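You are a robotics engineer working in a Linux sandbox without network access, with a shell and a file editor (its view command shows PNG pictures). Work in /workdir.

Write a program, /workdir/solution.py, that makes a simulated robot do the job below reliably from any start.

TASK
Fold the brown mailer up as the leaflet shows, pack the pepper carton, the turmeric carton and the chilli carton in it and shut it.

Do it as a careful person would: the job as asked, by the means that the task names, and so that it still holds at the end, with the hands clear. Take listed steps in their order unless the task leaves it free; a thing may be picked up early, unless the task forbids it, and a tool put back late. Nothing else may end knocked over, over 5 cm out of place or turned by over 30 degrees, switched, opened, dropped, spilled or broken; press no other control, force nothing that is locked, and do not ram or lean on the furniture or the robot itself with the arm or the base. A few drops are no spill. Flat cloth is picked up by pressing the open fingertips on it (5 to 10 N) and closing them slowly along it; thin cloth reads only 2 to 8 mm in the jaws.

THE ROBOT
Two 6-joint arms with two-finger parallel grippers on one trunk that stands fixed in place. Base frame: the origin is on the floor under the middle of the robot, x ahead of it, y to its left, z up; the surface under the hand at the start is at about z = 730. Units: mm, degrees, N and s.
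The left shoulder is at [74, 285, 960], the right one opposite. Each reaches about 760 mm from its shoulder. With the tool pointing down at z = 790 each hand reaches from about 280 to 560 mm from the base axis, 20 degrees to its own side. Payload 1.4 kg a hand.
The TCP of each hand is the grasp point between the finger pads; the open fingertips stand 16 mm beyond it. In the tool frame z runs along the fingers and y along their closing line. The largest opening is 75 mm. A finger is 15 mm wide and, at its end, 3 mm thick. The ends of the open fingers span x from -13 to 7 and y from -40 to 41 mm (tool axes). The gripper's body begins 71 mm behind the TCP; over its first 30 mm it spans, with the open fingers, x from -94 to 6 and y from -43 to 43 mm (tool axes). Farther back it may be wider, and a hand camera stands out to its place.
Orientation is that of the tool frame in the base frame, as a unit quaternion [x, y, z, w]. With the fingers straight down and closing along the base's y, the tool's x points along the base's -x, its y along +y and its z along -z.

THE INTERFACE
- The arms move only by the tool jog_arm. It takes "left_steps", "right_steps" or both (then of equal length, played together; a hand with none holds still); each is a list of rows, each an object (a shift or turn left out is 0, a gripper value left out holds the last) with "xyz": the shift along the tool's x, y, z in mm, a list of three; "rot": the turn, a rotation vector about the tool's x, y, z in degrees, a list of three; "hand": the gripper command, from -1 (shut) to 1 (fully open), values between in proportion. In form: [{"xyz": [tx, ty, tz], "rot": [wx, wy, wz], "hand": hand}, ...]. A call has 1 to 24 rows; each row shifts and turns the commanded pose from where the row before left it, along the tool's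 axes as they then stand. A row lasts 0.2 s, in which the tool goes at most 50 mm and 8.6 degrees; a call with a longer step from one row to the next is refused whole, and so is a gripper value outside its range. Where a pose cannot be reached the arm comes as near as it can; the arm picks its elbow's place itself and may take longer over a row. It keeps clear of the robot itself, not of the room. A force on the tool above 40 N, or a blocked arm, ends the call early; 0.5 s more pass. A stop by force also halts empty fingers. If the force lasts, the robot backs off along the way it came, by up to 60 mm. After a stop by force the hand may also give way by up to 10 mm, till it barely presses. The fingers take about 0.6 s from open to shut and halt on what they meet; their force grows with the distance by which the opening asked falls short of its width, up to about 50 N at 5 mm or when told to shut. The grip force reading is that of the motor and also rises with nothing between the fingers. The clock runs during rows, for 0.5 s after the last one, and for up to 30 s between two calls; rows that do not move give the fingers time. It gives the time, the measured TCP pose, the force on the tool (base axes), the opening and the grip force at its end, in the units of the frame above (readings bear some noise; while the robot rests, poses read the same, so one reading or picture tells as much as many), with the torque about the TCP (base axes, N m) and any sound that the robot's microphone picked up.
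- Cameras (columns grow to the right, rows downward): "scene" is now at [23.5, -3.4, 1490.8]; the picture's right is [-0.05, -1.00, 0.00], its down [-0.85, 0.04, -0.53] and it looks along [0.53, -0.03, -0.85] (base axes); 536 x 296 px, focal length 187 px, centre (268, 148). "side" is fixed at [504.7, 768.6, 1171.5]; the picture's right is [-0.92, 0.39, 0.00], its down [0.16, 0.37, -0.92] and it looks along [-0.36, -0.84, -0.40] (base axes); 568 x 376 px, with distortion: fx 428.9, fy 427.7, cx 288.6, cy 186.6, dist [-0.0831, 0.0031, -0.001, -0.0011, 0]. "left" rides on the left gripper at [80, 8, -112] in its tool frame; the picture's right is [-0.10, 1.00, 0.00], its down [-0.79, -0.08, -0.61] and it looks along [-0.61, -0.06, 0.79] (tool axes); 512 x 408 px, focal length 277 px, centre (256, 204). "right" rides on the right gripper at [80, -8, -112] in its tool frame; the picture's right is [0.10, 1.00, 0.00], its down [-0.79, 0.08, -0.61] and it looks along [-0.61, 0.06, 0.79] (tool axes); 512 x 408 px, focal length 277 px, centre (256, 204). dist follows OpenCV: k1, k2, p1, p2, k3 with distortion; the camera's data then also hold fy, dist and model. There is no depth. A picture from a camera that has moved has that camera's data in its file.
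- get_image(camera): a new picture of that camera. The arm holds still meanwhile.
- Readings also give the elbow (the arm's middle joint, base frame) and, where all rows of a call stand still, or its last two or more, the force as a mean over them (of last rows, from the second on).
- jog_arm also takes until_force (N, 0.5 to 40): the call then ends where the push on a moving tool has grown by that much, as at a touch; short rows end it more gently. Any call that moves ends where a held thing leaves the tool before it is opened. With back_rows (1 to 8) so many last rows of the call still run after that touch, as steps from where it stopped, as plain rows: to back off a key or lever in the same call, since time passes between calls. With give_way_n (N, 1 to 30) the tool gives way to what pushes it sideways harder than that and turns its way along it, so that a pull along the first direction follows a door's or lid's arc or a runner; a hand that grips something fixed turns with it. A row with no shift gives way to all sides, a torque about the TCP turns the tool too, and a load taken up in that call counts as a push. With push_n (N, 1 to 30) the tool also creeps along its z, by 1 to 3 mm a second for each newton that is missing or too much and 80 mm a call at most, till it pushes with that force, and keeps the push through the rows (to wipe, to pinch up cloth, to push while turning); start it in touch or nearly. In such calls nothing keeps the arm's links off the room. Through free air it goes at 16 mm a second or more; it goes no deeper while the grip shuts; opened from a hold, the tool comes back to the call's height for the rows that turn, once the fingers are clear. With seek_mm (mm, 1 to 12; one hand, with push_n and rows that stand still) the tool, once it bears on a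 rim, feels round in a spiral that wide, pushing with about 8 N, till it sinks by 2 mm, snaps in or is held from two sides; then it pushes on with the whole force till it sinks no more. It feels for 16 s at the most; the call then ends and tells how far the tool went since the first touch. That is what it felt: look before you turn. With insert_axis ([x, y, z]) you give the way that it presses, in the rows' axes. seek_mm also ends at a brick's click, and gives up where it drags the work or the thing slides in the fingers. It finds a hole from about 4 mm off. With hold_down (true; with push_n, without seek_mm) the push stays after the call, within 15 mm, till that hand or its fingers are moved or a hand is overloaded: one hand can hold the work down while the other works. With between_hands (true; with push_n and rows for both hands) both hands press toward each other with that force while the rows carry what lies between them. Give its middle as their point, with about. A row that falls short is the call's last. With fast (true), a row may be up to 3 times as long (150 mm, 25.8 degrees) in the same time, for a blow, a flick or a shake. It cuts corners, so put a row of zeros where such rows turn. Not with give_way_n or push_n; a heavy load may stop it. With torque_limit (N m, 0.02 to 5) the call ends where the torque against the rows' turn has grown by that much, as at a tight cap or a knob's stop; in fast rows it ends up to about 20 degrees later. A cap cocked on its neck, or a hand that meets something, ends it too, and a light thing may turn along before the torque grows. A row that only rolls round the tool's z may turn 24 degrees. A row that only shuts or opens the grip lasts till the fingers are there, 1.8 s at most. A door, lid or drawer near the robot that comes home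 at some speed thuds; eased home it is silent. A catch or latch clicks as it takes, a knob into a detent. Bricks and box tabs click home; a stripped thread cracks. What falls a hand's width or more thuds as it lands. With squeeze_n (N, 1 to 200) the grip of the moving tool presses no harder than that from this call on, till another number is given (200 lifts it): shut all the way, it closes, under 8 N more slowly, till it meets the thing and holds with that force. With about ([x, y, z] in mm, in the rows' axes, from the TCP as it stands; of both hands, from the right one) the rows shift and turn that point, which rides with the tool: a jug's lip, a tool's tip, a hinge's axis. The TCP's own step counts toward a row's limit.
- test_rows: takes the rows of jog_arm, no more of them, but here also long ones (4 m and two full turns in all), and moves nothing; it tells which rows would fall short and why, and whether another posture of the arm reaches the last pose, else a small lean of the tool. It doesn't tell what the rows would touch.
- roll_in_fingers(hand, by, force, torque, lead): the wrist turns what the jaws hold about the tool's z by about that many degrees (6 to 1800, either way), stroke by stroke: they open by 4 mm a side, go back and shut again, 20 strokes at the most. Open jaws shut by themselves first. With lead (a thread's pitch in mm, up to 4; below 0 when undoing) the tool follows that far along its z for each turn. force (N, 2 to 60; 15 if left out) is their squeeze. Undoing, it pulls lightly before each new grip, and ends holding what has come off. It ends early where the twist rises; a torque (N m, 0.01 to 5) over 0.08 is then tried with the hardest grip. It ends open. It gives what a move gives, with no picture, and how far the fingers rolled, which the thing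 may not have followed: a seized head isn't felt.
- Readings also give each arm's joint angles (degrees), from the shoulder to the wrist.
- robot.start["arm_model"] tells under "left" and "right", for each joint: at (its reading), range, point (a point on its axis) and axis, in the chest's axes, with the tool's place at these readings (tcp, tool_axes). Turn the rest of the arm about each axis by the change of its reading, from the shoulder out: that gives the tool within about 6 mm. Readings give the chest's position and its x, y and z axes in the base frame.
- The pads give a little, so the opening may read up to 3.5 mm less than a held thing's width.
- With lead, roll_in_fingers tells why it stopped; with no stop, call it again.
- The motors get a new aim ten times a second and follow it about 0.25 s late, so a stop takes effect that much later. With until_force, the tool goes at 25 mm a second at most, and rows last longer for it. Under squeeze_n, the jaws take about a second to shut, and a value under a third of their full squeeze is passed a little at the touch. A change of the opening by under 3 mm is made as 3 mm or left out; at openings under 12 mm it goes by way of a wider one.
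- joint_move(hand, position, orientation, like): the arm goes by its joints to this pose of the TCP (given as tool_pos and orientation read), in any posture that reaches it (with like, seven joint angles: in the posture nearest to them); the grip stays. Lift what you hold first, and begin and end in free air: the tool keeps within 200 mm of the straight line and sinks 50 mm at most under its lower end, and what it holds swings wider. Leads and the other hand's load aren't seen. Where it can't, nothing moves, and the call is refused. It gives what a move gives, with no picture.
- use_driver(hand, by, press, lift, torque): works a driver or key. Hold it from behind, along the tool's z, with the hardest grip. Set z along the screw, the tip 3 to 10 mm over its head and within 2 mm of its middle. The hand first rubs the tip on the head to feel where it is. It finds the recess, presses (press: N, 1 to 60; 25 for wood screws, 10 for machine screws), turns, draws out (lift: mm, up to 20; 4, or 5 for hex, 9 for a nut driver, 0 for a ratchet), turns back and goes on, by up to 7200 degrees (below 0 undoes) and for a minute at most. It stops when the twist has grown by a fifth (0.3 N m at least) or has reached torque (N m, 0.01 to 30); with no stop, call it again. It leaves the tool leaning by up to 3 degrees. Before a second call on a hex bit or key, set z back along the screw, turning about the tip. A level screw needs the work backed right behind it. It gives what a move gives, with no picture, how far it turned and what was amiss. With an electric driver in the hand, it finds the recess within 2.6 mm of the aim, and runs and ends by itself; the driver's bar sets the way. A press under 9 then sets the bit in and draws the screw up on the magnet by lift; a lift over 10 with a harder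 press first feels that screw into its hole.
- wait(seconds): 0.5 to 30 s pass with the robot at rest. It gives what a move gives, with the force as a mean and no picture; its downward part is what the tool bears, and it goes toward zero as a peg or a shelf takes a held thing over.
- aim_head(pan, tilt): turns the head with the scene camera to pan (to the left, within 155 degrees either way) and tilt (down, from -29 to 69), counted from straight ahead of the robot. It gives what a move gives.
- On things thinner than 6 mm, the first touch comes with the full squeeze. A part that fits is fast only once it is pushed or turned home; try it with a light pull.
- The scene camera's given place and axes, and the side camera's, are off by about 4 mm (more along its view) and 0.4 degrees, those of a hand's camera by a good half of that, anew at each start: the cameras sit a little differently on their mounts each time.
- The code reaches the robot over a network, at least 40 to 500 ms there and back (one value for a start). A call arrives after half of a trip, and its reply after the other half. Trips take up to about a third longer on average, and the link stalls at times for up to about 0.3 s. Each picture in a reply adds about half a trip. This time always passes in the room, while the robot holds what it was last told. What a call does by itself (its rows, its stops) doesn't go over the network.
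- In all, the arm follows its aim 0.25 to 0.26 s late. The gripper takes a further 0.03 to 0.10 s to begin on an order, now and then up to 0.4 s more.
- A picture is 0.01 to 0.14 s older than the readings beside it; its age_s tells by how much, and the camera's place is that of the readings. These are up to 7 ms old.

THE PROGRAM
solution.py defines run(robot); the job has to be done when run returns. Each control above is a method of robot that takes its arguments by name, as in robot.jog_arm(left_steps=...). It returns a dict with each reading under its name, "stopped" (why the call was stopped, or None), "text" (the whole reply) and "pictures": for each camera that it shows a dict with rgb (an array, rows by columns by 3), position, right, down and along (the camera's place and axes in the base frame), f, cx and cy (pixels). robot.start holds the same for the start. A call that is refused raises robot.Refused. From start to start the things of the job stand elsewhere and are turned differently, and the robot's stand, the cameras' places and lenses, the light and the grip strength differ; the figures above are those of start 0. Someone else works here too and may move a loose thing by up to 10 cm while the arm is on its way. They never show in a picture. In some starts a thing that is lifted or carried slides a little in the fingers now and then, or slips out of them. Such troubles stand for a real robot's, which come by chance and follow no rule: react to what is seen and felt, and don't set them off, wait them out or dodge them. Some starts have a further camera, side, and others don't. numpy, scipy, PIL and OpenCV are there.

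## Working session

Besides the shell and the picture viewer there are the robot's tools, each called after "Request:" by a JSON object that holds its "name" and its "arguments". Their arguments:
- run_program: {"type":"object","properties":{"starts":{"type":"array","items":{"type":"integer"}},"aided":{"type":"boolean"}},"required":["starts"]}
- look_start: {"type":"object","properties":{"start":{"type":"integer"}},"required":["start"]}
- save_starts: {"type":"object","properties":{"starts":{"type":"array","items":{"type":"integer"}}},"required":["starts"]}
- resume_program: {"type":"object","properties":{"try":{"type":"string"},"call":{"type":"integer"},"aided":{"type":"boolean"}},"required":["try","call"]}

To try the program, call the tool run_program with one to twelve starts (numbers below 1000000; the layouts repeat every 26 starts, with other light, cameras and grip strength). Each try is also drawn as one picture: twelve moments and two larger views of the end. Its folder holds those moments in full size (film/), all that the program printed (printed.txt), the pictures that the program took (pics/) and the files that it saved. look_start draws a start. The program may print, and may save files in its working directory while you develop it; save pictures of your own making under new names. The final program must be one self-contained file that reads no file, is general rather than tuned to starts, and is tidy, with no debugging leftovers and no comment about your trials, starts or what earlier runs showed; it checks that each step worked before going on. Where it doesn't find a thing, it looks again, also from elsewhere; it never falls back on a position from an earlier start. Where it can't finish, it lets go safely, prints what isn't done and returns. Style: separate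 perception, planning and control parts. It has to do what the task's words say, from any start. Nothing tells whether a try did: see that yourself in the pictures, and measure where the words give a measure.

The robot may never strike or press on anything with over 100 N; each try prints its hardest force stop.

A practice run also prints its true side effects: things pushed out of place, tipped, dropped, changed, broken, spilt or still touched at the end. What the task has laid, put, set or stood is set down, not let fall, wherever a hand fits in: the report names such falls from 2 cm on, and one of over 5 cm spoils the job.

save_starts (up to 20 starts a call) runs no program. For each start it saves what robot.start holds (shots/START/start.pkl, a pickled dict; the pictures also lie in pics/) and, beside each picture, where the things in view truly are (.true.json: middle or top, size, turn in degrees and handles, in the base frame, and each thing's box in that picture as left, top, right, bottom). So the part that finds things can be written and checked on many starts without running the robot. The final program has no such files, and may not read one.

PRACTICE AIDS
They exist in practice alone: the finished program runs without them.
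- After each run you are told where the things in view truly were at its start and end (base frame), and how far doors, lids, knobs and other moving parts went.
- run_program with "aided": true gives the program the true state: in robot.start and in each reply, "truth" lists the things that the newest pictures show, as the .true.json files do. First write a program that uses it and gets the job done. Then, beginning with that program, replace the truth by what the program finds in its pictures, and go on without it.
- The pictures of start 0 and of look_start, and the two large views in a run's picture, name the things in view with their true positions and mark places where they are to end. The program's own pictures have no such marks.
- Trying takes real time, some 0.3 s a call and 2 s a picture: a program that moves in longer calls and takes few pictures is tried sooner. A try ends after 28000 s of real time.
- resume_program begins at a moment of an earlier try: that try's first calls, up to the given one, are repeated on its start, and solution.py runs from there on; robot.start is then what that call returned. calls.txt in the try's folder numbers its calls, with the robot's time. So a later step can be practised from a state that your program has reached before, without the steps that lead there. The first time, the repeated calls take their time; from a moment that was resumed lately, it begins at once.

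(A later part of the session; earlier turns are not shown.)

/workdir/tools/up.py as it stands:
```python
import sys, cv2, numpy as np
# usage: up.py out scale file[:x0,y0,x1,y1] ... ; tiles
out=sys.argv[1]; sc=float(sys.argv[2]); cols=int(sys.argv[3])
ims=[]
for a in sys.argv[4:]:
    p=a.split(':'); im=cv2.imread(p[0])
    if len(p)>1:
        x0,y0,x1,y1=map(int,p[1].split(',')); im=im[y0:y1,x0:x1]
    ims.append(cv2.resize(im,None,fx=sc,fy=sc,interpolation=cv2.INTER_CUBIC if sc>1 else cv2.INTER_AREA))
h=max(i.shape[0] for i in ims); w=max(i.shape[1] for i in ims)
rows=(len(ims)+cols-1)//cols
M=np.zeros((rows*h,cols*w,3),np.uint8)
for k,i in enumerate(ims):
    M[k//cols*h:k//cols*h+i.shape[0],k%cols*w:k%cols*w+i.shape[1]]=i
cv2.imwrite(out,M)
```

View /workdir/v/a.png

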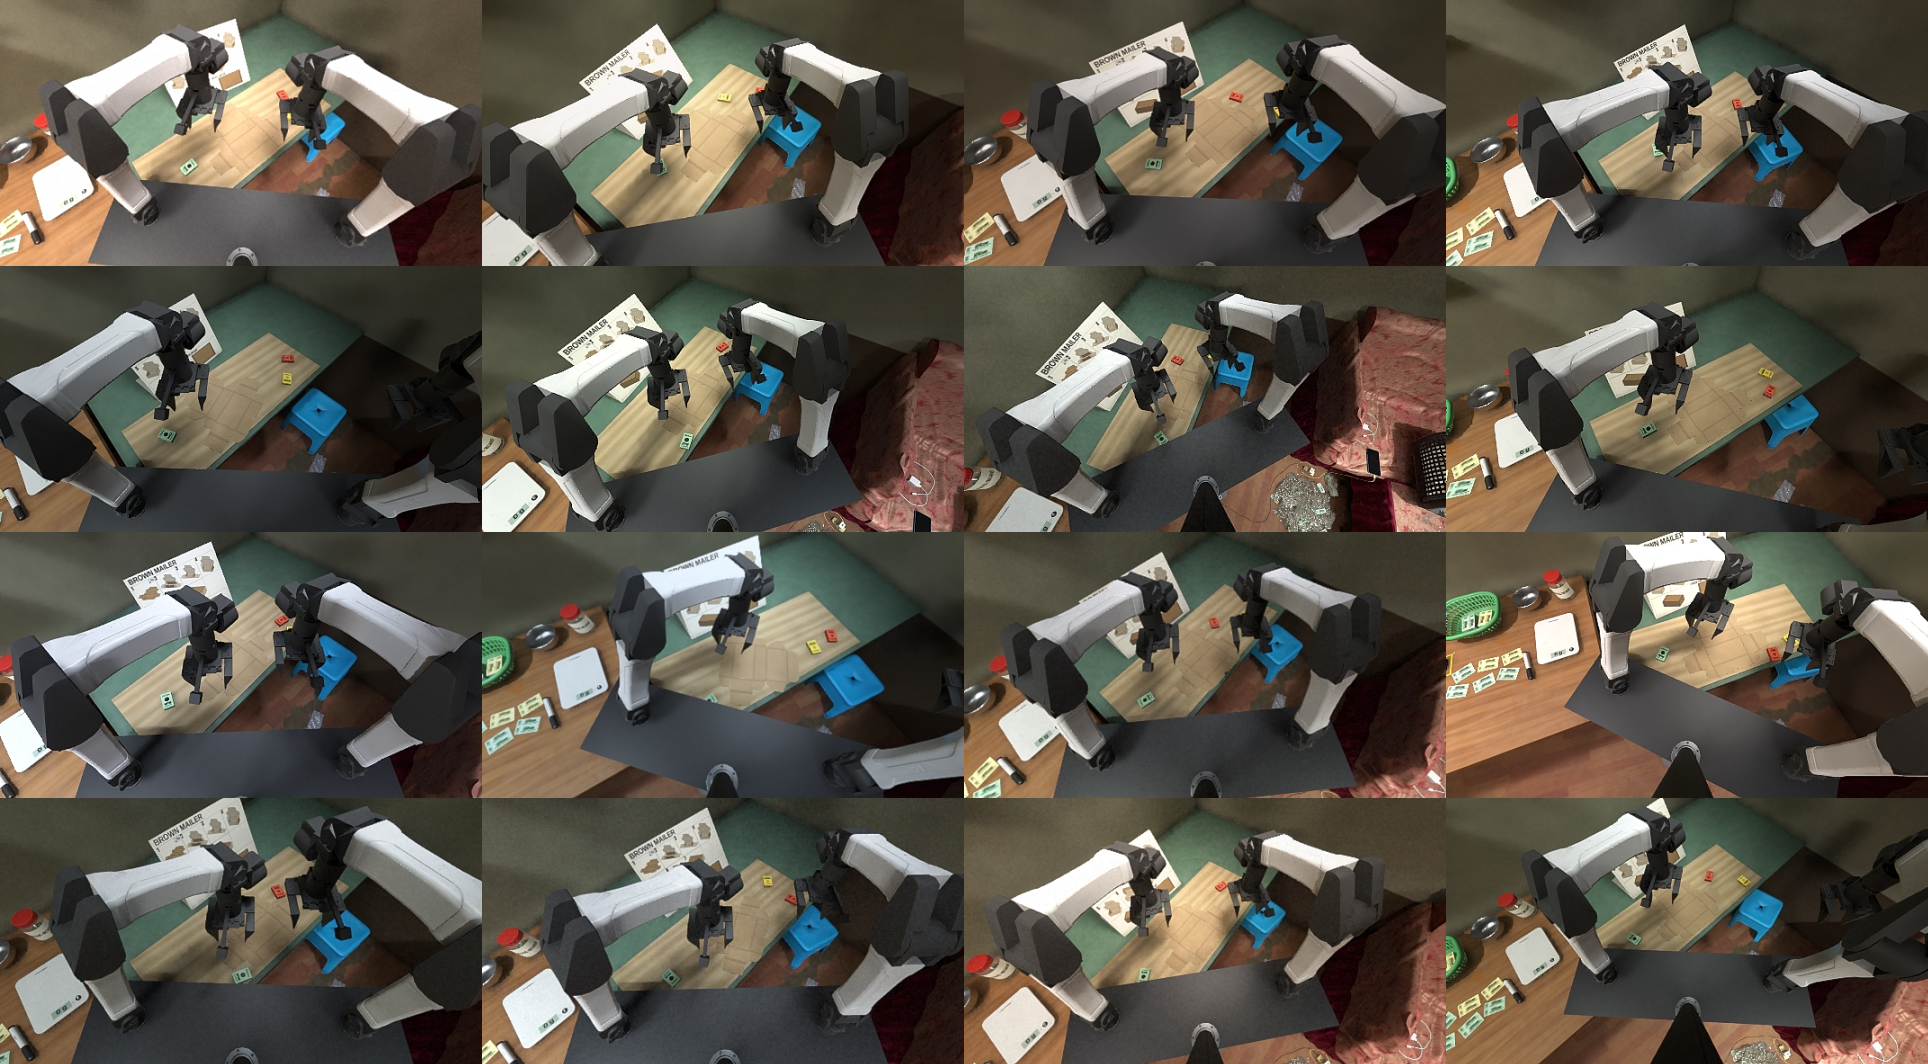

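```bash
cd /workdir; python3 tools/up.py v/a.png 0.85 4 $(for s in $(seq 1 16); do echo shots/$s/pics/000_side.png; done)
```

```text
(no output)
```

View /workdir/v/a.png

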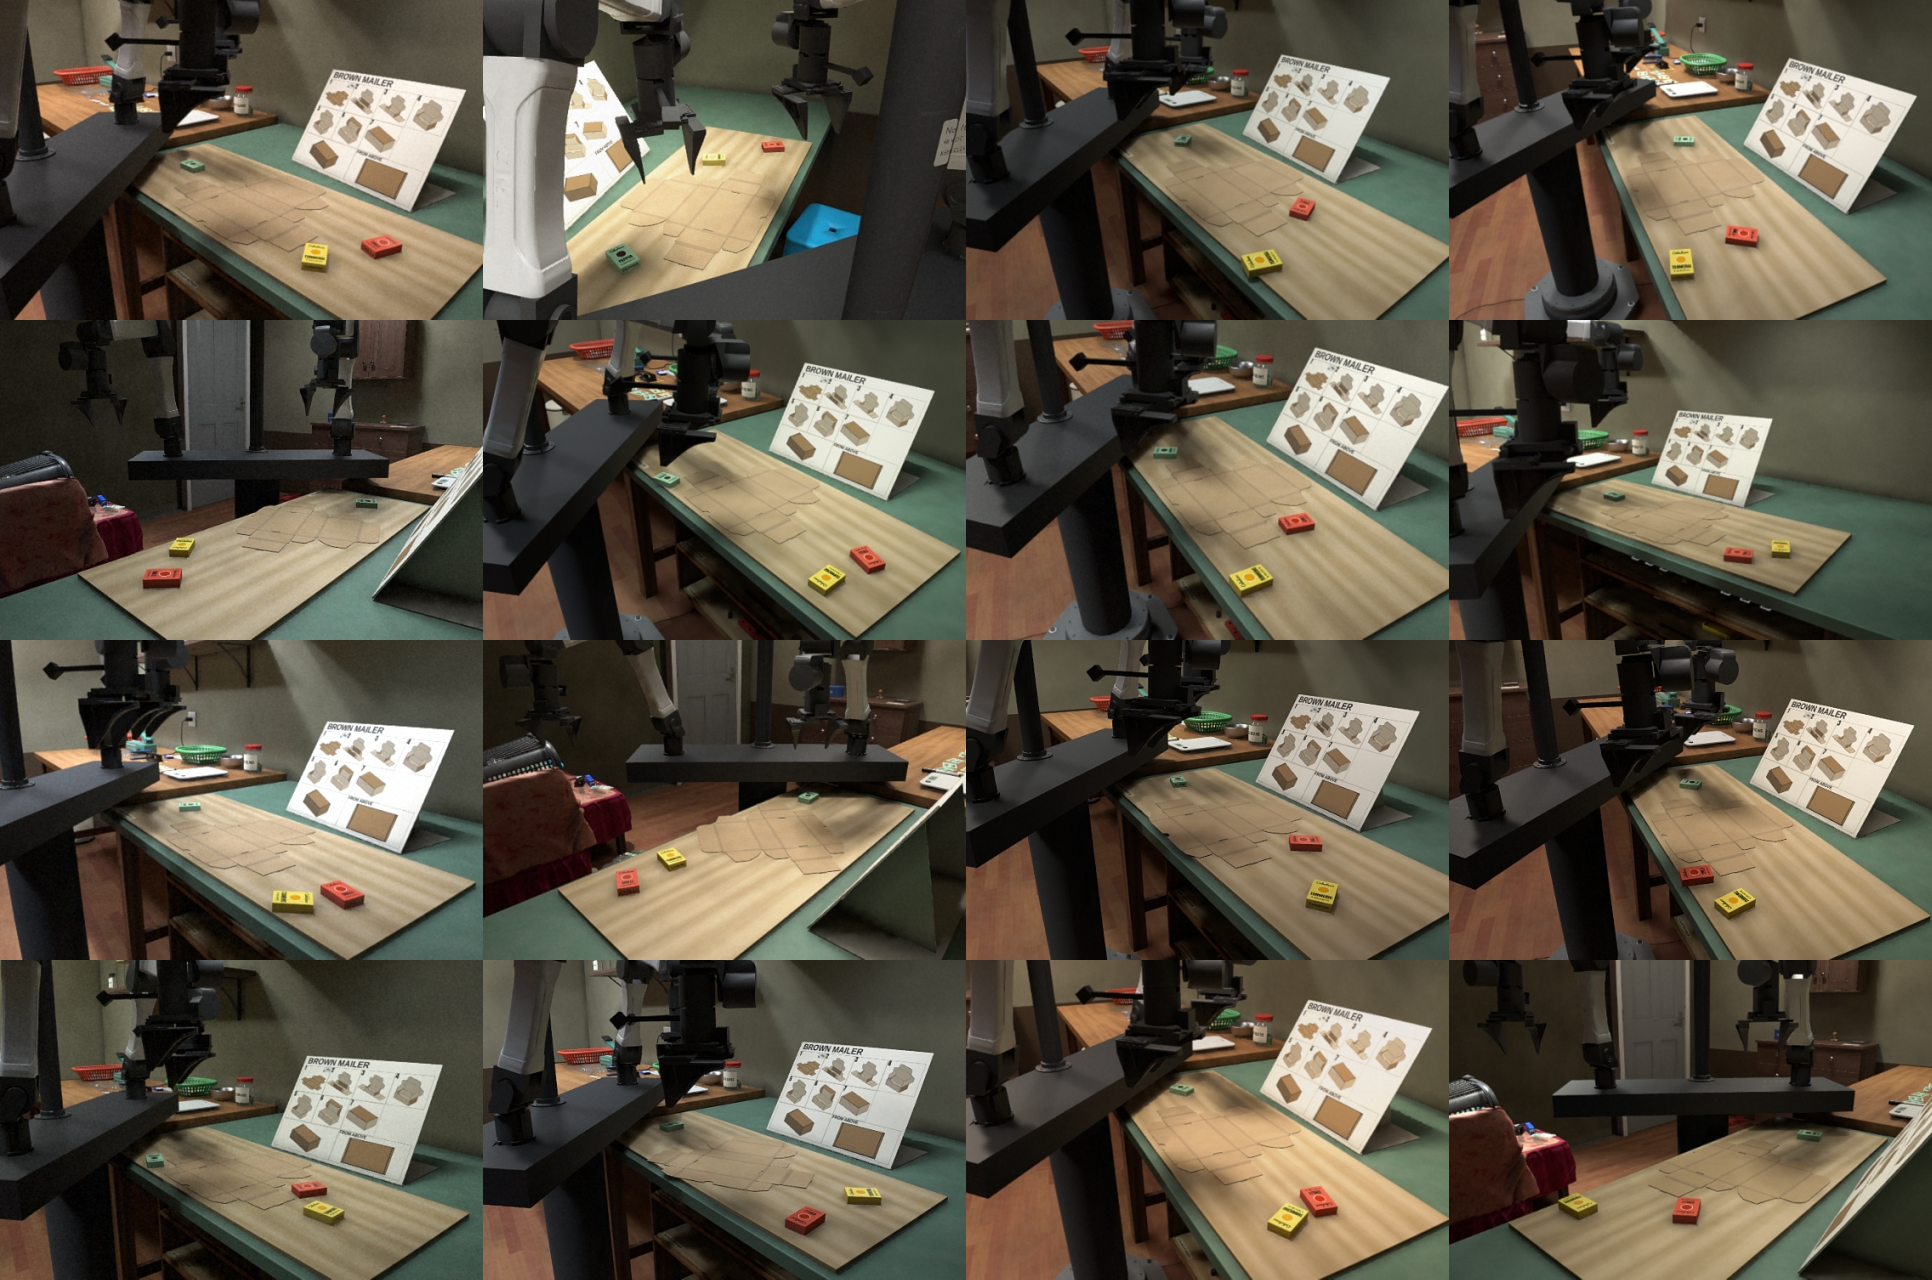

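```bash
cd /workdir; cat > solution.py <<'E'
import numpy as np
from scipy.spatial.transform import Rotation as Rot
DOWN=np.diag([-1.,1,-1])
def Rz(a): return Rot.from_euler('z',a,degrees=True).as_matrix()
def Ry(a): return Rot.from_euler('y',a,degrees=True).as_matrix()
def show(r,h):
    print(r['time'],r['stopped'],r[h+'_tool_pos'],r[h+'_orientation'],r[h+'_contact_force'],r[h+'_joint angles'])
def run(robot):
    def jm(h,p,R):
        try:
            r=robot.joint_move(hand=h,position=list(map(float,p)),orientation=Rot.from_matrix(R).as_quat().tolist())
            print('want',p,Rot.from_matrix(R).as_quat().round(3)); show(r,h)
            return r
        except robot.Refused as e: print('refused',p,e)
    r=jm('left',[300,350,980],DOWN); print(r['text'])
    r=jm('right',[300,-400,980],DOWN)
    r=robot.get_image(camera='scene'); print(r['text']); print(r.keys())
    r=jm('left',[440,-30,930],Ry(-35)@DOWN); robot.get_image(camera='left')
    r=jm('left',[490,-30,960],Ry(-35)@DOWN); robot.get_image(camera='left')
    r=jm('left',[520,30,990],Ry(-30)@DOWN); robot.get_image(camera='left')
    r=jm('left',[520,-90,990],Ry(-30)@DOWN); robot.get_image(camera='left')
    r=jm('left',[400,-30,900],Ry(15)@DOWN); robot.get_image(camera='left')
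    r=jm('left',[380,50,830],Ry(15)@DOWN); robot.get_image(camera='left')
    r=jm('left',[300,50,830],Ry(0)@DOWN); robot.get_image(camera='left')
    for i in range(3):
        r=robot.jog_arm(left_steps=[{'xyz':[0,0,0]}]); show(r,'left')
    print(r['text']); print(r.keys(), r['pictures'].keys())
    for i in range(4):
        r=robot.jog_arm(left_steps=[{'xyz':[0,0,2]}]); show(r,'left')
    for i in range(4):
        r=robot.jog_arm(left_steps=[{'xyz':[0,0,-2]}]); show(r,'left')
    for i in range(4):
        r=robot.jog_arm(left_steps=[{'xyz':[0,2,0]}]); show(r,'left')
    for i in range(4):
        r=robot.jog_arm(left_steps=[{'xyz':[0,-2,0]}]); show(r,'left')
    r=robot.test_rows(left_steps=[{'xyz':[0,0,40]},{'xyz':[-500,0,0]}]); print(r['text'])
    r=robot.jog_arm(left_steps=[{'hand':-1}]); show(r,'left'); robot.get_image(camera='left');robot.get_image(camera='side')
E
```

```text
(no output)
```

Request:
{"name": "run_program", "arguments": {"starts": [0], "aided": true}}

```text
start 0: the program ran to its end; ended at 42 s after 40 calls; force stops 0; side effects: none; picture: runs/003_start0/film.png
truly, at the start (base frame, mm): brown mailer middle [237.0, -30.0, 741.0], turned -90.0 degrees; pepper carton middle [276.0, 310.0, 748.0], turned -164.0 degrees; brown mailer inside top [241.0, -30.0, 742.0], turned -90.0 degrees; turmeric carton middle [217.0, -333.0, 748.0], turned -117.0 degrees; chilli carton middle [354.0, -392.0, 748.0], turned 95.0 degrees; brown mailer left back ear middle [307.0, 73.0, 741.0], turned to 0.0 degrees (shut 90.0, open 0.0); brown mailer left outer wall middle [237.0, 82.0, 741.0], turned to 0.0 degrees (shut 90.0, open 0.0); brown mailer back wall middle [309.0, -30.0, 741.0], turned to -0.0 degrees (shut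 90.0, open 0.0); sample parcel work board middle [305.0, -30.0, 735.0], turned -90.0 degrees; brown mailer left wall top middle [237.0, 110.0, 741.0], turned to -0.0 degrees (shut 90.0, open 0.0); brown mailer left lid wing middle [381.0, 66.0, 741.0], turned to 0.0 degrees (shut 90.0, open 0.0); brown mailer left inner wall middle [237.0, 138.0, 741.0], turned to -0.0 degrees (shut 90.0, open 0.0); brown mailer left front ear middle [167.0, 73.0, 741.0], turned to -0.0 degrees (shut 90.0, open 0.0); brown mailer lid middle [380.0, -30.0, 741.0], turned to -0.0 degrees (shut 90.0, open 0.0); brown mailer front wall middle [165.0, -30.0, 741.0], turned to 0.0 degrees (shut 90.0, open 0.0); brown mailer right inner wall middle [237.0, -198.0, 741.0], turned to -0.0 degrees (shut 90.0, open 0.0)
truly, at the end (base frame, mm): brown mailer middle [237.0, -30.0, 741.0], turned -90.0 degrees; pepper carton middle [276.0, 310.0, 748.0], turned -164.0 degrees; brown mailer inside top [241.0, -30.0, 742.0], turned -90.0 degrees; turmeric carton middle [217.0, -333.0, 748.0], turned -117.0 degrees; chilli carton middle [354.0, -392.0, 748.0], turned 95.0 degrees; brown mailer left back ear middle [307.0, 73.0, 741.0], turned to 0.0 degrees (shut 90.0, open 0.0); brown mailer left outer wall middle [237.0, 82.0, 741.0], turned to 0.0 degrees (shut 90.0, open 0.0); brown mailer left lid wing middle [381.0, 66.0, 741.0], turned to 0.0 degrees (shut 90.0, open 0.0); brown mailer left wall top middle [237.0, 110.0, 741.0], turned to -0.0 degrees (shut 90.0, open 0.0); brown mailer back wall middle [309.0, -30.0, 741.0], turned to -0.0 degrees (shut 90.0, open 0.0); sample parcel work board middle [305.0, -30.0, 735.0], turned -90.0 degrees; brown mailer left inner wall middle [237.0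, 138.0, 741.0], turned to -0.0 degrees (shut 90.0, open 0.0); brown mailer lid middle [380.0, -30.0, 741.0], turned to -0.0 degrees (shut 90.0, open 0.0); brown mailer left front ear middle [167.0, 73.0, 741.0], turned to -0.0 degrees (shut 90.0, open 0.0); brown mailer front wall middle [165.0, -30.0, 741.0], turned to 0.0 degrees (shut 90.0, open 0.0); brown mailer tuck flap middle [448.0, -30.0, 741.0], turned to -0.0 degrees (shut 90.0, open 0.0)
truly, parts that move: brown mailer left back ear turns from 90 (shut) to 0 (open) degrees: 0 at the start, 0 to 0 on the way, 0 at the end; brown mailer left outer wall turns from 90 (shut) to 0 (open) degrees: 0 at the start, 0 to 0 on the way, 0 at the end; brown mailer back wall turns from 90 (shut) to 0 (open) degrees: -0 at the start, -0 to -0 on the way, -0 at the end; brown mailer left wall top turns from 90 (shut) to 0 (open) degrees: -0 at the start, -0 to -0 on the way, -0 at the end; brown mailer left lid wing turns from 90 (shut) to 0 (open) degrees: 0 at the start, 0 to 0 on the way, 0 at the end; brown mailer left inner wall turns from 90 (shut) to 0 (open) degrees: -0 at the start, -0 to -0 on the way, -0 at the end; brown mailer left front ear turns from 90 (shut) to 0 (open) degrees: -0 at the start, -0 to -0 on the way, -0 at the end; brown mailer lid turns from 90 (shut) to 0 (open) degrees: -0 at the start, -0 to -0 on the way, -0 at the end
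entation', 'right_contact_force', 'right_mean force', 'right_moment', 'right_gripper_width', 'right_grasp_force', 'right_joint angles', 'right_elbow', "left joints allow a turn about the tool's z of", 'chest position', 'chest axes', 'head pan, tilt', 'truth', 'pictures']) dict_keys([])
21.2 None [299.5, 49.9, 828.4] [0.001, 1.0, -0.002, -0.003] [0.1, -0.1, 1.7] [41.3, 30.9, 0.0, 100.8, 48.4, 89.6, 41.2]
22.3 None [299.6, 49.5, 827.7] [0.001, 1.0, -0.003, -0.002] [-0.2, 0.3, 0.9] [41.3, 30.9, 0.0, 100.9, 48.2, 89.6, 41.2]
23.5 None [299.8, 49.6, 825.5] [0.001, 1.0, -0.003, -0.002] [0.0, -0.5, 0.3] [41.3, 31.2, 0.0, 101.1, 47.7, 89.6, 41.2]
24.6 None [299.2, 49.5, 823.7] [0.001, 1.0, -0.003, -0.002] [0.1, 0.8, 2.3] [41.4, 31.3, 0.0, 101.3, 47.3, 89.6, 41.2]
25.7 None [299.0, 49.7, 823.5] [0.001, 1.0, -0.002, -0.002] [-1.3, 1.7, -1.5] [41.4, 31.3, 0.0, 101.3, 47.4, 89.6, 41.2]
26.9 None [300.0, 49.2, 824.7] [0.001, 1.0, -0.003, -0.002] [0.3, -0.3, -1.6] [41.3, 31.3, 0.0, 101.1, 47.6, 89.6, 41.2]
28.0 None [299.3, 49.6, 826.3] [0.001, 1.0, -0.003, -0.002] [0.1, 0.5, -0.8] [41.3, 31.1, 0.0, 101.0, 47.9, 89.7, 41.2]
29.2 None [299.7, 49.9, 827.8] [0.0, 1.0, -0.003, -0.002] [1.4, -0.1, -0.8] [41.2, 30.9, 0.0, 100.9, 48.2, 89.7, 41.2]
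30.3 None [300.1, 50.6, 829.2] [-0.001, 1.0, -0.004, -0.001] [2.1, -2.6, -0.6] [41.1, 30.6, 0.0, 101.0, 48.2, 89.7, 41.2]
31.4 None [300.2, 52.2, 829.2] [-0.002, 1.0, -0.003, -0.001] [1.2, -2.1, -1.0] [40.9, 30.4, 0.0, 101.3, 48.2, 89.7, 41.2]
32.6 None [299.9, 54.8, 829.5] [-0.003, 1.0, -0.003, -0.002] [1.6, -1.8, 0.2] [40.6, 30.1, 0.0, 101.7, 48.1, 89.7, 41.0]
33.7 None [299.9, 57.2, 829.5] [-0.003, 1.0, -0.002, -0.003] [2.1, -1.4, -1.1] [40.4, 29.9, 0.0, 102.1, 48.1, 89.7, 40.7]
34.8 None [298.7, 56.4, 829.2] [-0.002, 1.0, -0.001, -0.003] [-0.2, 0.3, -0.7] [40.6, 29.9, 0.0, 102.1, 48.1, 89.7, 40.7]
36.0 None [300.6, 53.9, 830.8] [0.0, 1.0, -0.004, 0.0] [-2.0, 2.1, 1.1] [40.7, 30.0, 0.0, 101.5, 48.2, 89.7, 40.7]
37.1 None [299.5, 51.3, 830.2] [0.002, 1.0, -0.004, 0.0] [-3.8, 2.9, 0.1] [41.1, 30.3, 0.0, 101.2, 48.2, 89.7, 40.9]
38.2 None [300.0, 49.7, 830.9] [0.002, 1.0, -0.004, 0.0] [-2.4, 3.5, -0.1] [41.3, 30.4, 0.0, 100.9, 48.4, 89.7, 41.1]
left hand would fall short: row 2 (row 2: the arm can't take that pose from this posture; short by 317.0 mm and 0.0 degrees; no clear posture reaches the last pose from here)
40.3 None [300.2, 49.4, 830.7] [0.003, 1.0, -0.001, 0.001] [-1.1, 1.5, 0.4] [41.4, 30.6, 0.0, 100.6, 48.6, 90.0, 41.1]
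```

```bash
cd /workdir; ls -R runs/003_start0 | head -70; head -c 6000 runs/003_start0/printed.txt; cat runs/003_start0/calls.txt | head -20; python3 tools/up.py v/a.png 1.8 2 $(ls runs/003_start0/pics/*left.png | sed -n 2,5p)
```

```text
runs/003_start0:
calls.txt
film
film.png
pics
printed.txt
solution.py

runs/003_start0/film:
00_0s.png
01_3s.png
02_3s.png
03_10s.png
04_16s.png
05_21s.png
06_21s.png
07_27s.png
08_33s.png
09_38s.png
10_38s.png
11_42s.png

runs/003_start0/pics:
000_left.json
000_left.png
000_right.json
000_right.png
000_scene.json
000_scene.png
000_side.json
000_side.png
003_scene.json
003_scene.png
005_left.json
005_left.png
007_left.json
007_left.png
010_left.json
010_left.png
012_left.json
012_left.png
014_left.json
014_left.png
016_left.json
016_left.png
019_left.json
019_left.png
045_left.json
045_left.png
046_side.json
046_side.png
want [300, 350, 980] [0. 1. 0. 0.]
1.6 None [302.2, 351.6, 979.2] [-0.001, 1.0, 0.004, 0.003] [1.8, 0.2, -0.2] [-9.9, 3.6, 0.0, 101.0, 74.9, 90.5, -9.8]
time: 1.6
left_tool_pos: [302.2, 351.6, 979.2]
left_orientation: [-0.001, 1.0, 0.004, 0.003]
left_contact_force: [1.8, 0.2, -0.2]
left_moment: [0.04, -0.04, 0.01]
left_gripper_width: 75.0
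left_grasp_force: 0.1
left_joint angles: [-9.9, 3.6, 0.0, 101.0, 74.9, 90.5, -9.8]
left_elbow: [96.1, 306.1, 1222.8]
right_tool_pos: [282.1, -276.5, 983.1]
right_orientation: [-0.002, 1.0, 0.003, 0.002]
right_contact_force: [-0.9, -0.3, 0.2]
right_moment: [0.03, 0.01, 0.02]
right_gripper_width: 75.0
right_grasp_force: 0.1
right_joint angles: [4.9, -1.3, 0.0, 105.1, 76.0, 89.6, 4.7]
right_elbow: [74.0, -299.0, 1224.0]
chest position: [-0.0, -0.1, 960.1]
chest axes: [[1.0, 0.0001, 0.0], [-0.0001, 1.0, 0.0], [0.0, 0.0, 1.0]]
head pan, tilt: [-2.8, 58.0]
want [300, -400, 980] [0. 1. 0. 0.]
3.0 None [299.9, -399.8, 980.2] [0.003, 1.0, -0.001, 0.002] [-3.9, 1.4, -1.6] [-19.4, 6.0, 0.0, 98.2, 75.6, 90.0, -19.1]
taken
dict_keys(['stopped', 'text', 'taken', 'truth', 'pictures'])
want [440, -30, 930] [0.    0.954 0.    0.301]
5.5 None [439.9, -29.2, 930.0] [0.001, 0.955, 0.001, 0.298] [-2.9, 4.2, -1.3] [45.7, 36.3, 0.0, 70.8, 47.2, 114.1, 40.1]
want [490, -30, 960] [0.    0.954 0.    0.301]
7.6 None [491.0, -30.1, 962.1] [-0.005, 0.953, -0.001, 0.304] [-5.3, 5.7, -1.6] [41.7, 47.5, 0.0, 44.8, 59.8, 112.7, 36.5]
want [520, 30, 990] [0.    0.966 0.    0.259]
9.6 None [522.8, 28.8, 993.1] [-0.004, 0.964, -0.003, 0.267] [-2.3, 2.4, -0.4] [33.1, 55.0, 0.0, 22.2, 76.0, 106.1, 29.6]
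refused [520, -90, 990] it found no way there; nothing moved
refused [400, -30, 900] it found no way there; nothing moved
want [380, 50, 830] [ 0.     0.991  0.    -0.131]
13.8 None [379.4, 51.0, 831.3] [0.003, 0.991, 0.0, -0.13] [4.8, -3.3, -1.9] [31.6, 58.3, 0.0, 56.0, 78.7, 82.3, 30.4]
want [300, 50, 830] [0. 1. 0. 0.]
16.1 None [299.0, 50.3, 829.3] [0.002, 1.0, -0.001, -0.003] [3.6, -2.6, 0.1] [41.3, 30.8, 0.0, 100.7, 48.7, 89.7, 41.1]
17.8 None [298.7, 50.5, 829.3] [0.002, 1.0, -0.001, -0.004] [2.4, -1.8, -0.6] [41.3, 30.8, 0.0, 100.7, 48.8, 89.6, 41.1]
18.9 None [298.7, 50.5, 829.3] [0.002, 1.0, -0.001, -0.004] [1.4, -1.7, -0.3] [41.3, 30.8, 0.0, 100.7, 48.8, 89.6, 41.1]
20.1 None [298.6, 50.5, 829.3] [0.002, 1.0, -0.001, -0.004] [1.5, -1.8, -0.2] [41.3, 30.8, 0.0, 100.7, 48.8, 89.6, 41.1]
time: 20.1
left_tool_pos: [298.6, 50.5, 829.3]
left_orientation: [0.002, 1.0, -0.001, -0.004]
left_contact_force: [1.5, -1.8, -0.2]
left_mean force: [2.05, -1.39, -0.81]
left_moment: [0.01, 0.03, -0.06]
left_gripper_width: 75.0
left_grasp_force: 0.1
left_joint angles: [41.3, 30.8, 0.0, 100.7, 48.8, 89.6, 41.1]
left_elbow: [177.0, 198.2, 1187.1]
right_tool_pos: [299.9, -400.1, 980.2]
right_orientation: [0.004, 1.0, -0.001, 0.002]
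right_contact_force: [-0.1, -0.3, 0.0]
right_mean force: [-0.26, 0.01, -0.37]
right_moment: [-0.07, -0.01, -0.04]
right_gripper_width: 75.0
right_grasp_force: 0.0
right_joint angles: [-19.5, 6.0, 0.0, 98.1, 75.6, 90.0, -19.1]
right_elbow: [104.9, -316.0, 1223.0]
left joints allow a turn about the tool's z of: [170.0, -70.0]
chest position: [-0.0, -0.1, 960.1]
chest axes: [[1.0, 0.0, 0.0], [0.0, 1.0, 0.0], [0.0, 0.0, 1.0]]
head pan, tilt: [-2.8, 58.0]
dict_keys(['stopped', 'text', 'time', 'left_tool_pos', 'left_orientation', 'left_contact_force', 'left_mean force', 'left_moment', 'left_gripper_width', 'left_grasp_force', 'left_joint angles', 'left_elbow', 'right_tool_pos', 'right_orientation', 'right_contact_force', 'right_mean force', 'right_moment', 'right_gripper_width', 'right_grasp_force', 'right_joint angles', 'right_elbow', "left joints allow a turn about the tool's z of", 'chest position', 'chest axes', 'head pan, tilt', 'truth', 'pictures']) dict_keys([])
21.2 None [299.5, 49.9, 828.4] [0.001, 1.0, -0.002, -0.003] [0.1, -0.1, 1.7] [41.3, 30.9, 0.0, 100.8, 48.4, 89.6, 41.2]
22.3 None [299.6, 49.5, 827.7] [0.001, 1.0, -0.003, -0.002] [-0.2, 0.3, 0.9] [41.3, 30.9, 0.0, 100.9, 48.2, 89.6, 41.2]
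23.5 None [299.8, 49.6, 825.5] [0.001, 1.0, -0.003, -0.002] [0.0, -0.5, 0.3] [41.3, 31.2, 0.0, 101.1, 47.7, 89.6, 41.2]
24.6 None [299.2, 49.5, 823.7] [0.001, 1.0, -0.003, -0.002] [0.1, 0.8, 2.3] [41.4, 31.3, 0.0, 101.3, 47.3, 89.6, 41.2]
25.7 None [299.0, 49.7, 823.5] [0.001, 1.0, -0.002, -0.002] [-1.3, 1.7, -1.5] [41.4, 31.3, 0.0, 101.3, 47.4, 89.6, 41.2]
26.9 None [300.0, 49.2, 824.7] [0.001, 1.0, -0.003, -0.002] [0.3, -0.3, -1.6] [41.3, 31.3, 0.0, 101.1, 47.6, 89.6, 41.2]
28.0 None [299.3, 49.6, 826.3] [0.001, 1.0, -0.003, -0.002] [0.1, 0.5, -0.8] [41.3, 31.1, 0.0, 101.0, 47.9, 89.7, 41.2]
29.2 None [299.7, 49.9, 827.8] [0.0, 1.0, -0.003, -0.002] [1.4, -0.1, -0.8] [41.2, 30.9, 0.0, 100.9, 48.2, 89.7, 41.2]
30.3 None [300.1, 50.6, 829.2] [-0.001, 1.0, -0.004, -0.001] [2.1, -2.6, -0.6] [41.1, 30.6, 0.0, 101.0, 48.2, 89.7, 41.2]
31.4 None [300.2, 52.2, 829.2] [-0.002, 1.0, -0.003, -0.001] [1.2, -2.1, -1.0] [40.9, 30.4, 0.0, 101.3, 48.2, 89.7, 41.2]
32.6 None [299.9, 54.8, 829.5] [-0.003, 1.0, -0.003, -0.002] [1.6, -1.8, 0.2] [40.6, 30.1, 0.0, 101.7, 48.1, 89.7, 41.0]
33.7 None [299.9, 57.2, 829.5] [-0.003, 1.0, -0.002, -0.003] [2.1, -1.4, -1.1] [40.4, 29.9, 0.0, 102.1, 48.1, 89.7, 40.7]
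34.8 None [298.7, 56.4, 829.2] [-0.002, 1.0, -0.001, -0.003] [-0.2, 0.3, -0.7] [40.6, 29.9, 0.0, 102.1, 48.1, 89.7, 40.7]
36.0 None [300.6, 53.9, 830.8] [0.0, 1.0, -0.004, 0.0] [-2.0, 2.1, 1.1] [40.7, 30.0, 0.0, 101.5, 48.2, 89.7, 40.7]
37.1 None [299.5, 51.3, 830.2] [0.002, 1.0, -0.004, 0.0] [-3.8, 2.9, 0.1] [41.1, 30.3, 0.0, 101.2, 48.2, 89.7, 40.9]
38.2 None [300.0, 49.7, 830.9] [0.002, 1.0, -0.004, 0.0] [-2.4, 3.5, -0.1] [41.3, 30.4, 0.0, 100.9, 48.4, 89.7, 41.1]
left hand would fall short: row 2 (row 2: the arm can't take that pose from this posture; short by 317.0 mm and 0.0 degrees; no clear posture reaches the last pose from here)
40.3 None [300.2, 49.4, 830.7] [0.003, 1.0, -0.001, 0.001] [1 1.6 s joint_move
2 3.0 s joint_move
3 3.5 s get_image
4 5.5 s joint_move
5 5.9 s get_image
6 7.6 s joint_move
7 8.0 s get_image
8 9.6 s joint_move
9 10.1 s get_image
10 11.1 s get_image
11 12.1 s get_image
12 13.8 s joint_move
13 14.2 s get_image
14 16.1 s joint_move
15 16.5 s get_image
16 17.8 s jog_arm
17 18.9 s jog_arm
18 20.1 s jog_arm
19 21.2 s jog_arm
20 22.3 s jog_arm
```

View /workdir/v/a.png

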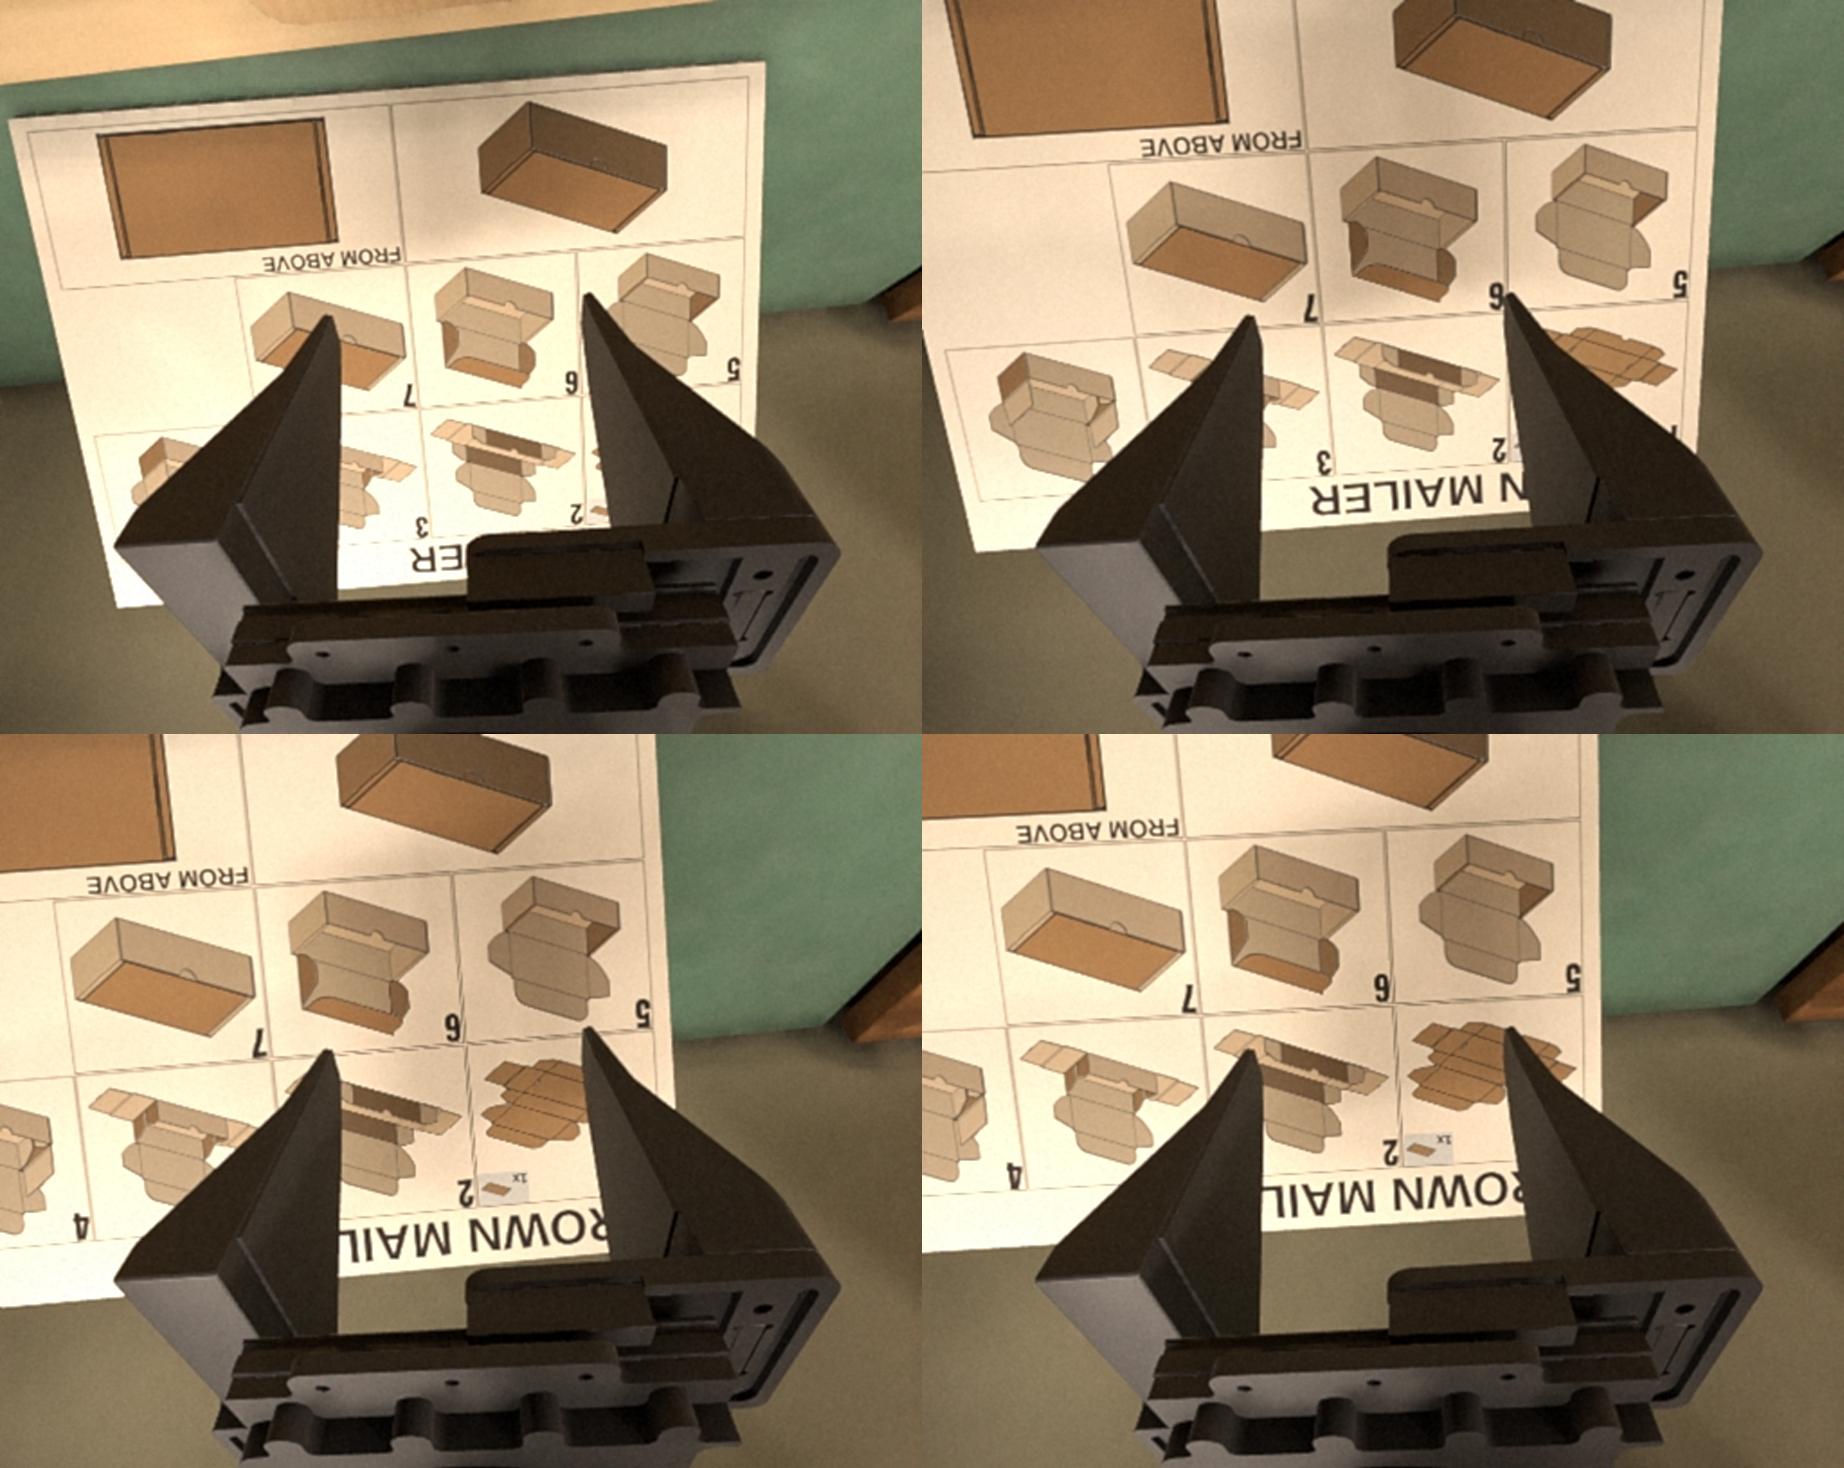

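```bash
cd /workdir; for f in runs/003_start0/pics/0*left.json; do echo $f; cat $f; echo; done; python3 - <<'E'
import cv2,numpy as np
a=cv2.imread('runs/003_start0/pics/007_left.png')[::-1,::-1]
b=cv2.imread('runs/003_start0/pics/012_left.png')[::-1,::-1]
a=cv2.resize(a[90:400,30:512],None,fx=3.5,fy=3.5,interpolation=cv2.INTER_CUBIC)
b=cv2.resize(b[130:400,130:512],None,fx=3.5,fy=3.5,interpolation=cv2.INTER_CUBIC)
M=np.zeros((a.shape[0]+b.shape[0],a.shape[1],3),np.uint8);M[:a.shape[0]]=a;M[a.shape[0]:,:b.shape[1]]=b
cv2.imwrite('v/a.png',M)
E
python3 tools/up.py v/b.png 1.8 2 runs/003_start0/pics/{016_left,019_left,045_left,046_side}.png
```

```text
runs/003_start0/pics/000_left.json
{"position": [192.2, 30.6, 1062.3], "right": [0.1024, 0.9947, -0.0018], "down": [0.781, -0.0792, 0.6195], "along": [0.6161, -0.0649, -0.785], "f": 276.9, "cx": 256.0, "cy": 204.0, "age_s": 0.038}
runs/003_start0/pics/005_left.json
{"position": [308.9, -23.0, 975.3], "right": [0.0827, 0.995, 0.0559], "down": [0.2967, -0.0782, 0.9518], "along": [0.9514, -0.0621, -0.3016], "f": 276.9, "cx": 256.0, "cy": 204.0, "age_s": 0.025}
runs/003_start0/pics/007_left.json
{"position": [360.5, -24.1, 1005.8], "right": [0.0707, 0.9962, 0.0513], "down": [0.2861, -0.0696, 0.9557], "along": [0.9556, -0.0528, -0.29], "f": 276.9, "cx": 256.0, "cy": 204.0, "age_s": 0.017}
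runs/003_start0/pics/010_left.json
{"position": [395.1, 36.2, 1045.7], "right": [0.078, 0.9958, 0.0476], "down": [0.3674, -0.0731, 0.9272], "along": [0.9267, -0.0548, -0.3716], "f": 276.9, "cx": 256.0, "cy": 204.0, "age_s": 0.019}
runs/003_start0/pics/012_left.json
{"position": [395.3, 36.2, 1046.8], "right": [0.0781, 0.9959, 0.0452], "down": [0.3646, -0.0707, 0.9285], "along": [0.9279, -0.0561, -0.3686], "f": 276.9, "cx": 256.0, "cy": 204.0, "age_s": 0.02}
runs/003_start0/pics/014_left.json
{"position": [395.3, 36.2, 1046.8], "right": [0.0781, 0.9959, 0.0452], "down": [0.3646, -0.0707, 0.9285], "along": [0.9279, -0.0561, -0.3686], "f": 276.9, "cx": 256.0, "cy": 204.0, "age_s": 0.031}
runs/003_start0/pics/016_left.json
{"position": [331.0, 57.5, 957.1], "right": [0.1008, 0.9945, -0.0263], "down": [0.9167, -0.0826, 0.3908], "along": [0.3865, -0.0635, -0.9201], "f": 276.9, "cx": 256.0, "cy": 204.0, "age_s": 0.037}
runs/003_start0/pics/019_left.json
{"position": [219.1, 57.6, 940.4], "right": [0.101, 0.9948, -0.0026], "down": [0.7907, -0.0786, 0.6072], "along": [0.6039, -0.0635, -0.7946], "f": 276.9, "cx": 256.0, "cy": 204.0, "age_s": 0.042}
runs/003_start0/pics/045_left.json
{"position": [219.4, 56.9, 941.0], "right": [0.1042, 0.9946, -0.0032], "down": [0.7844, -0.0802, 0.615], "along": [0.6114, -0.0666, -0.7885], "f": 276.9, "cx": 256.0, "cy": 204.0, "age_s": 0.026}
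```

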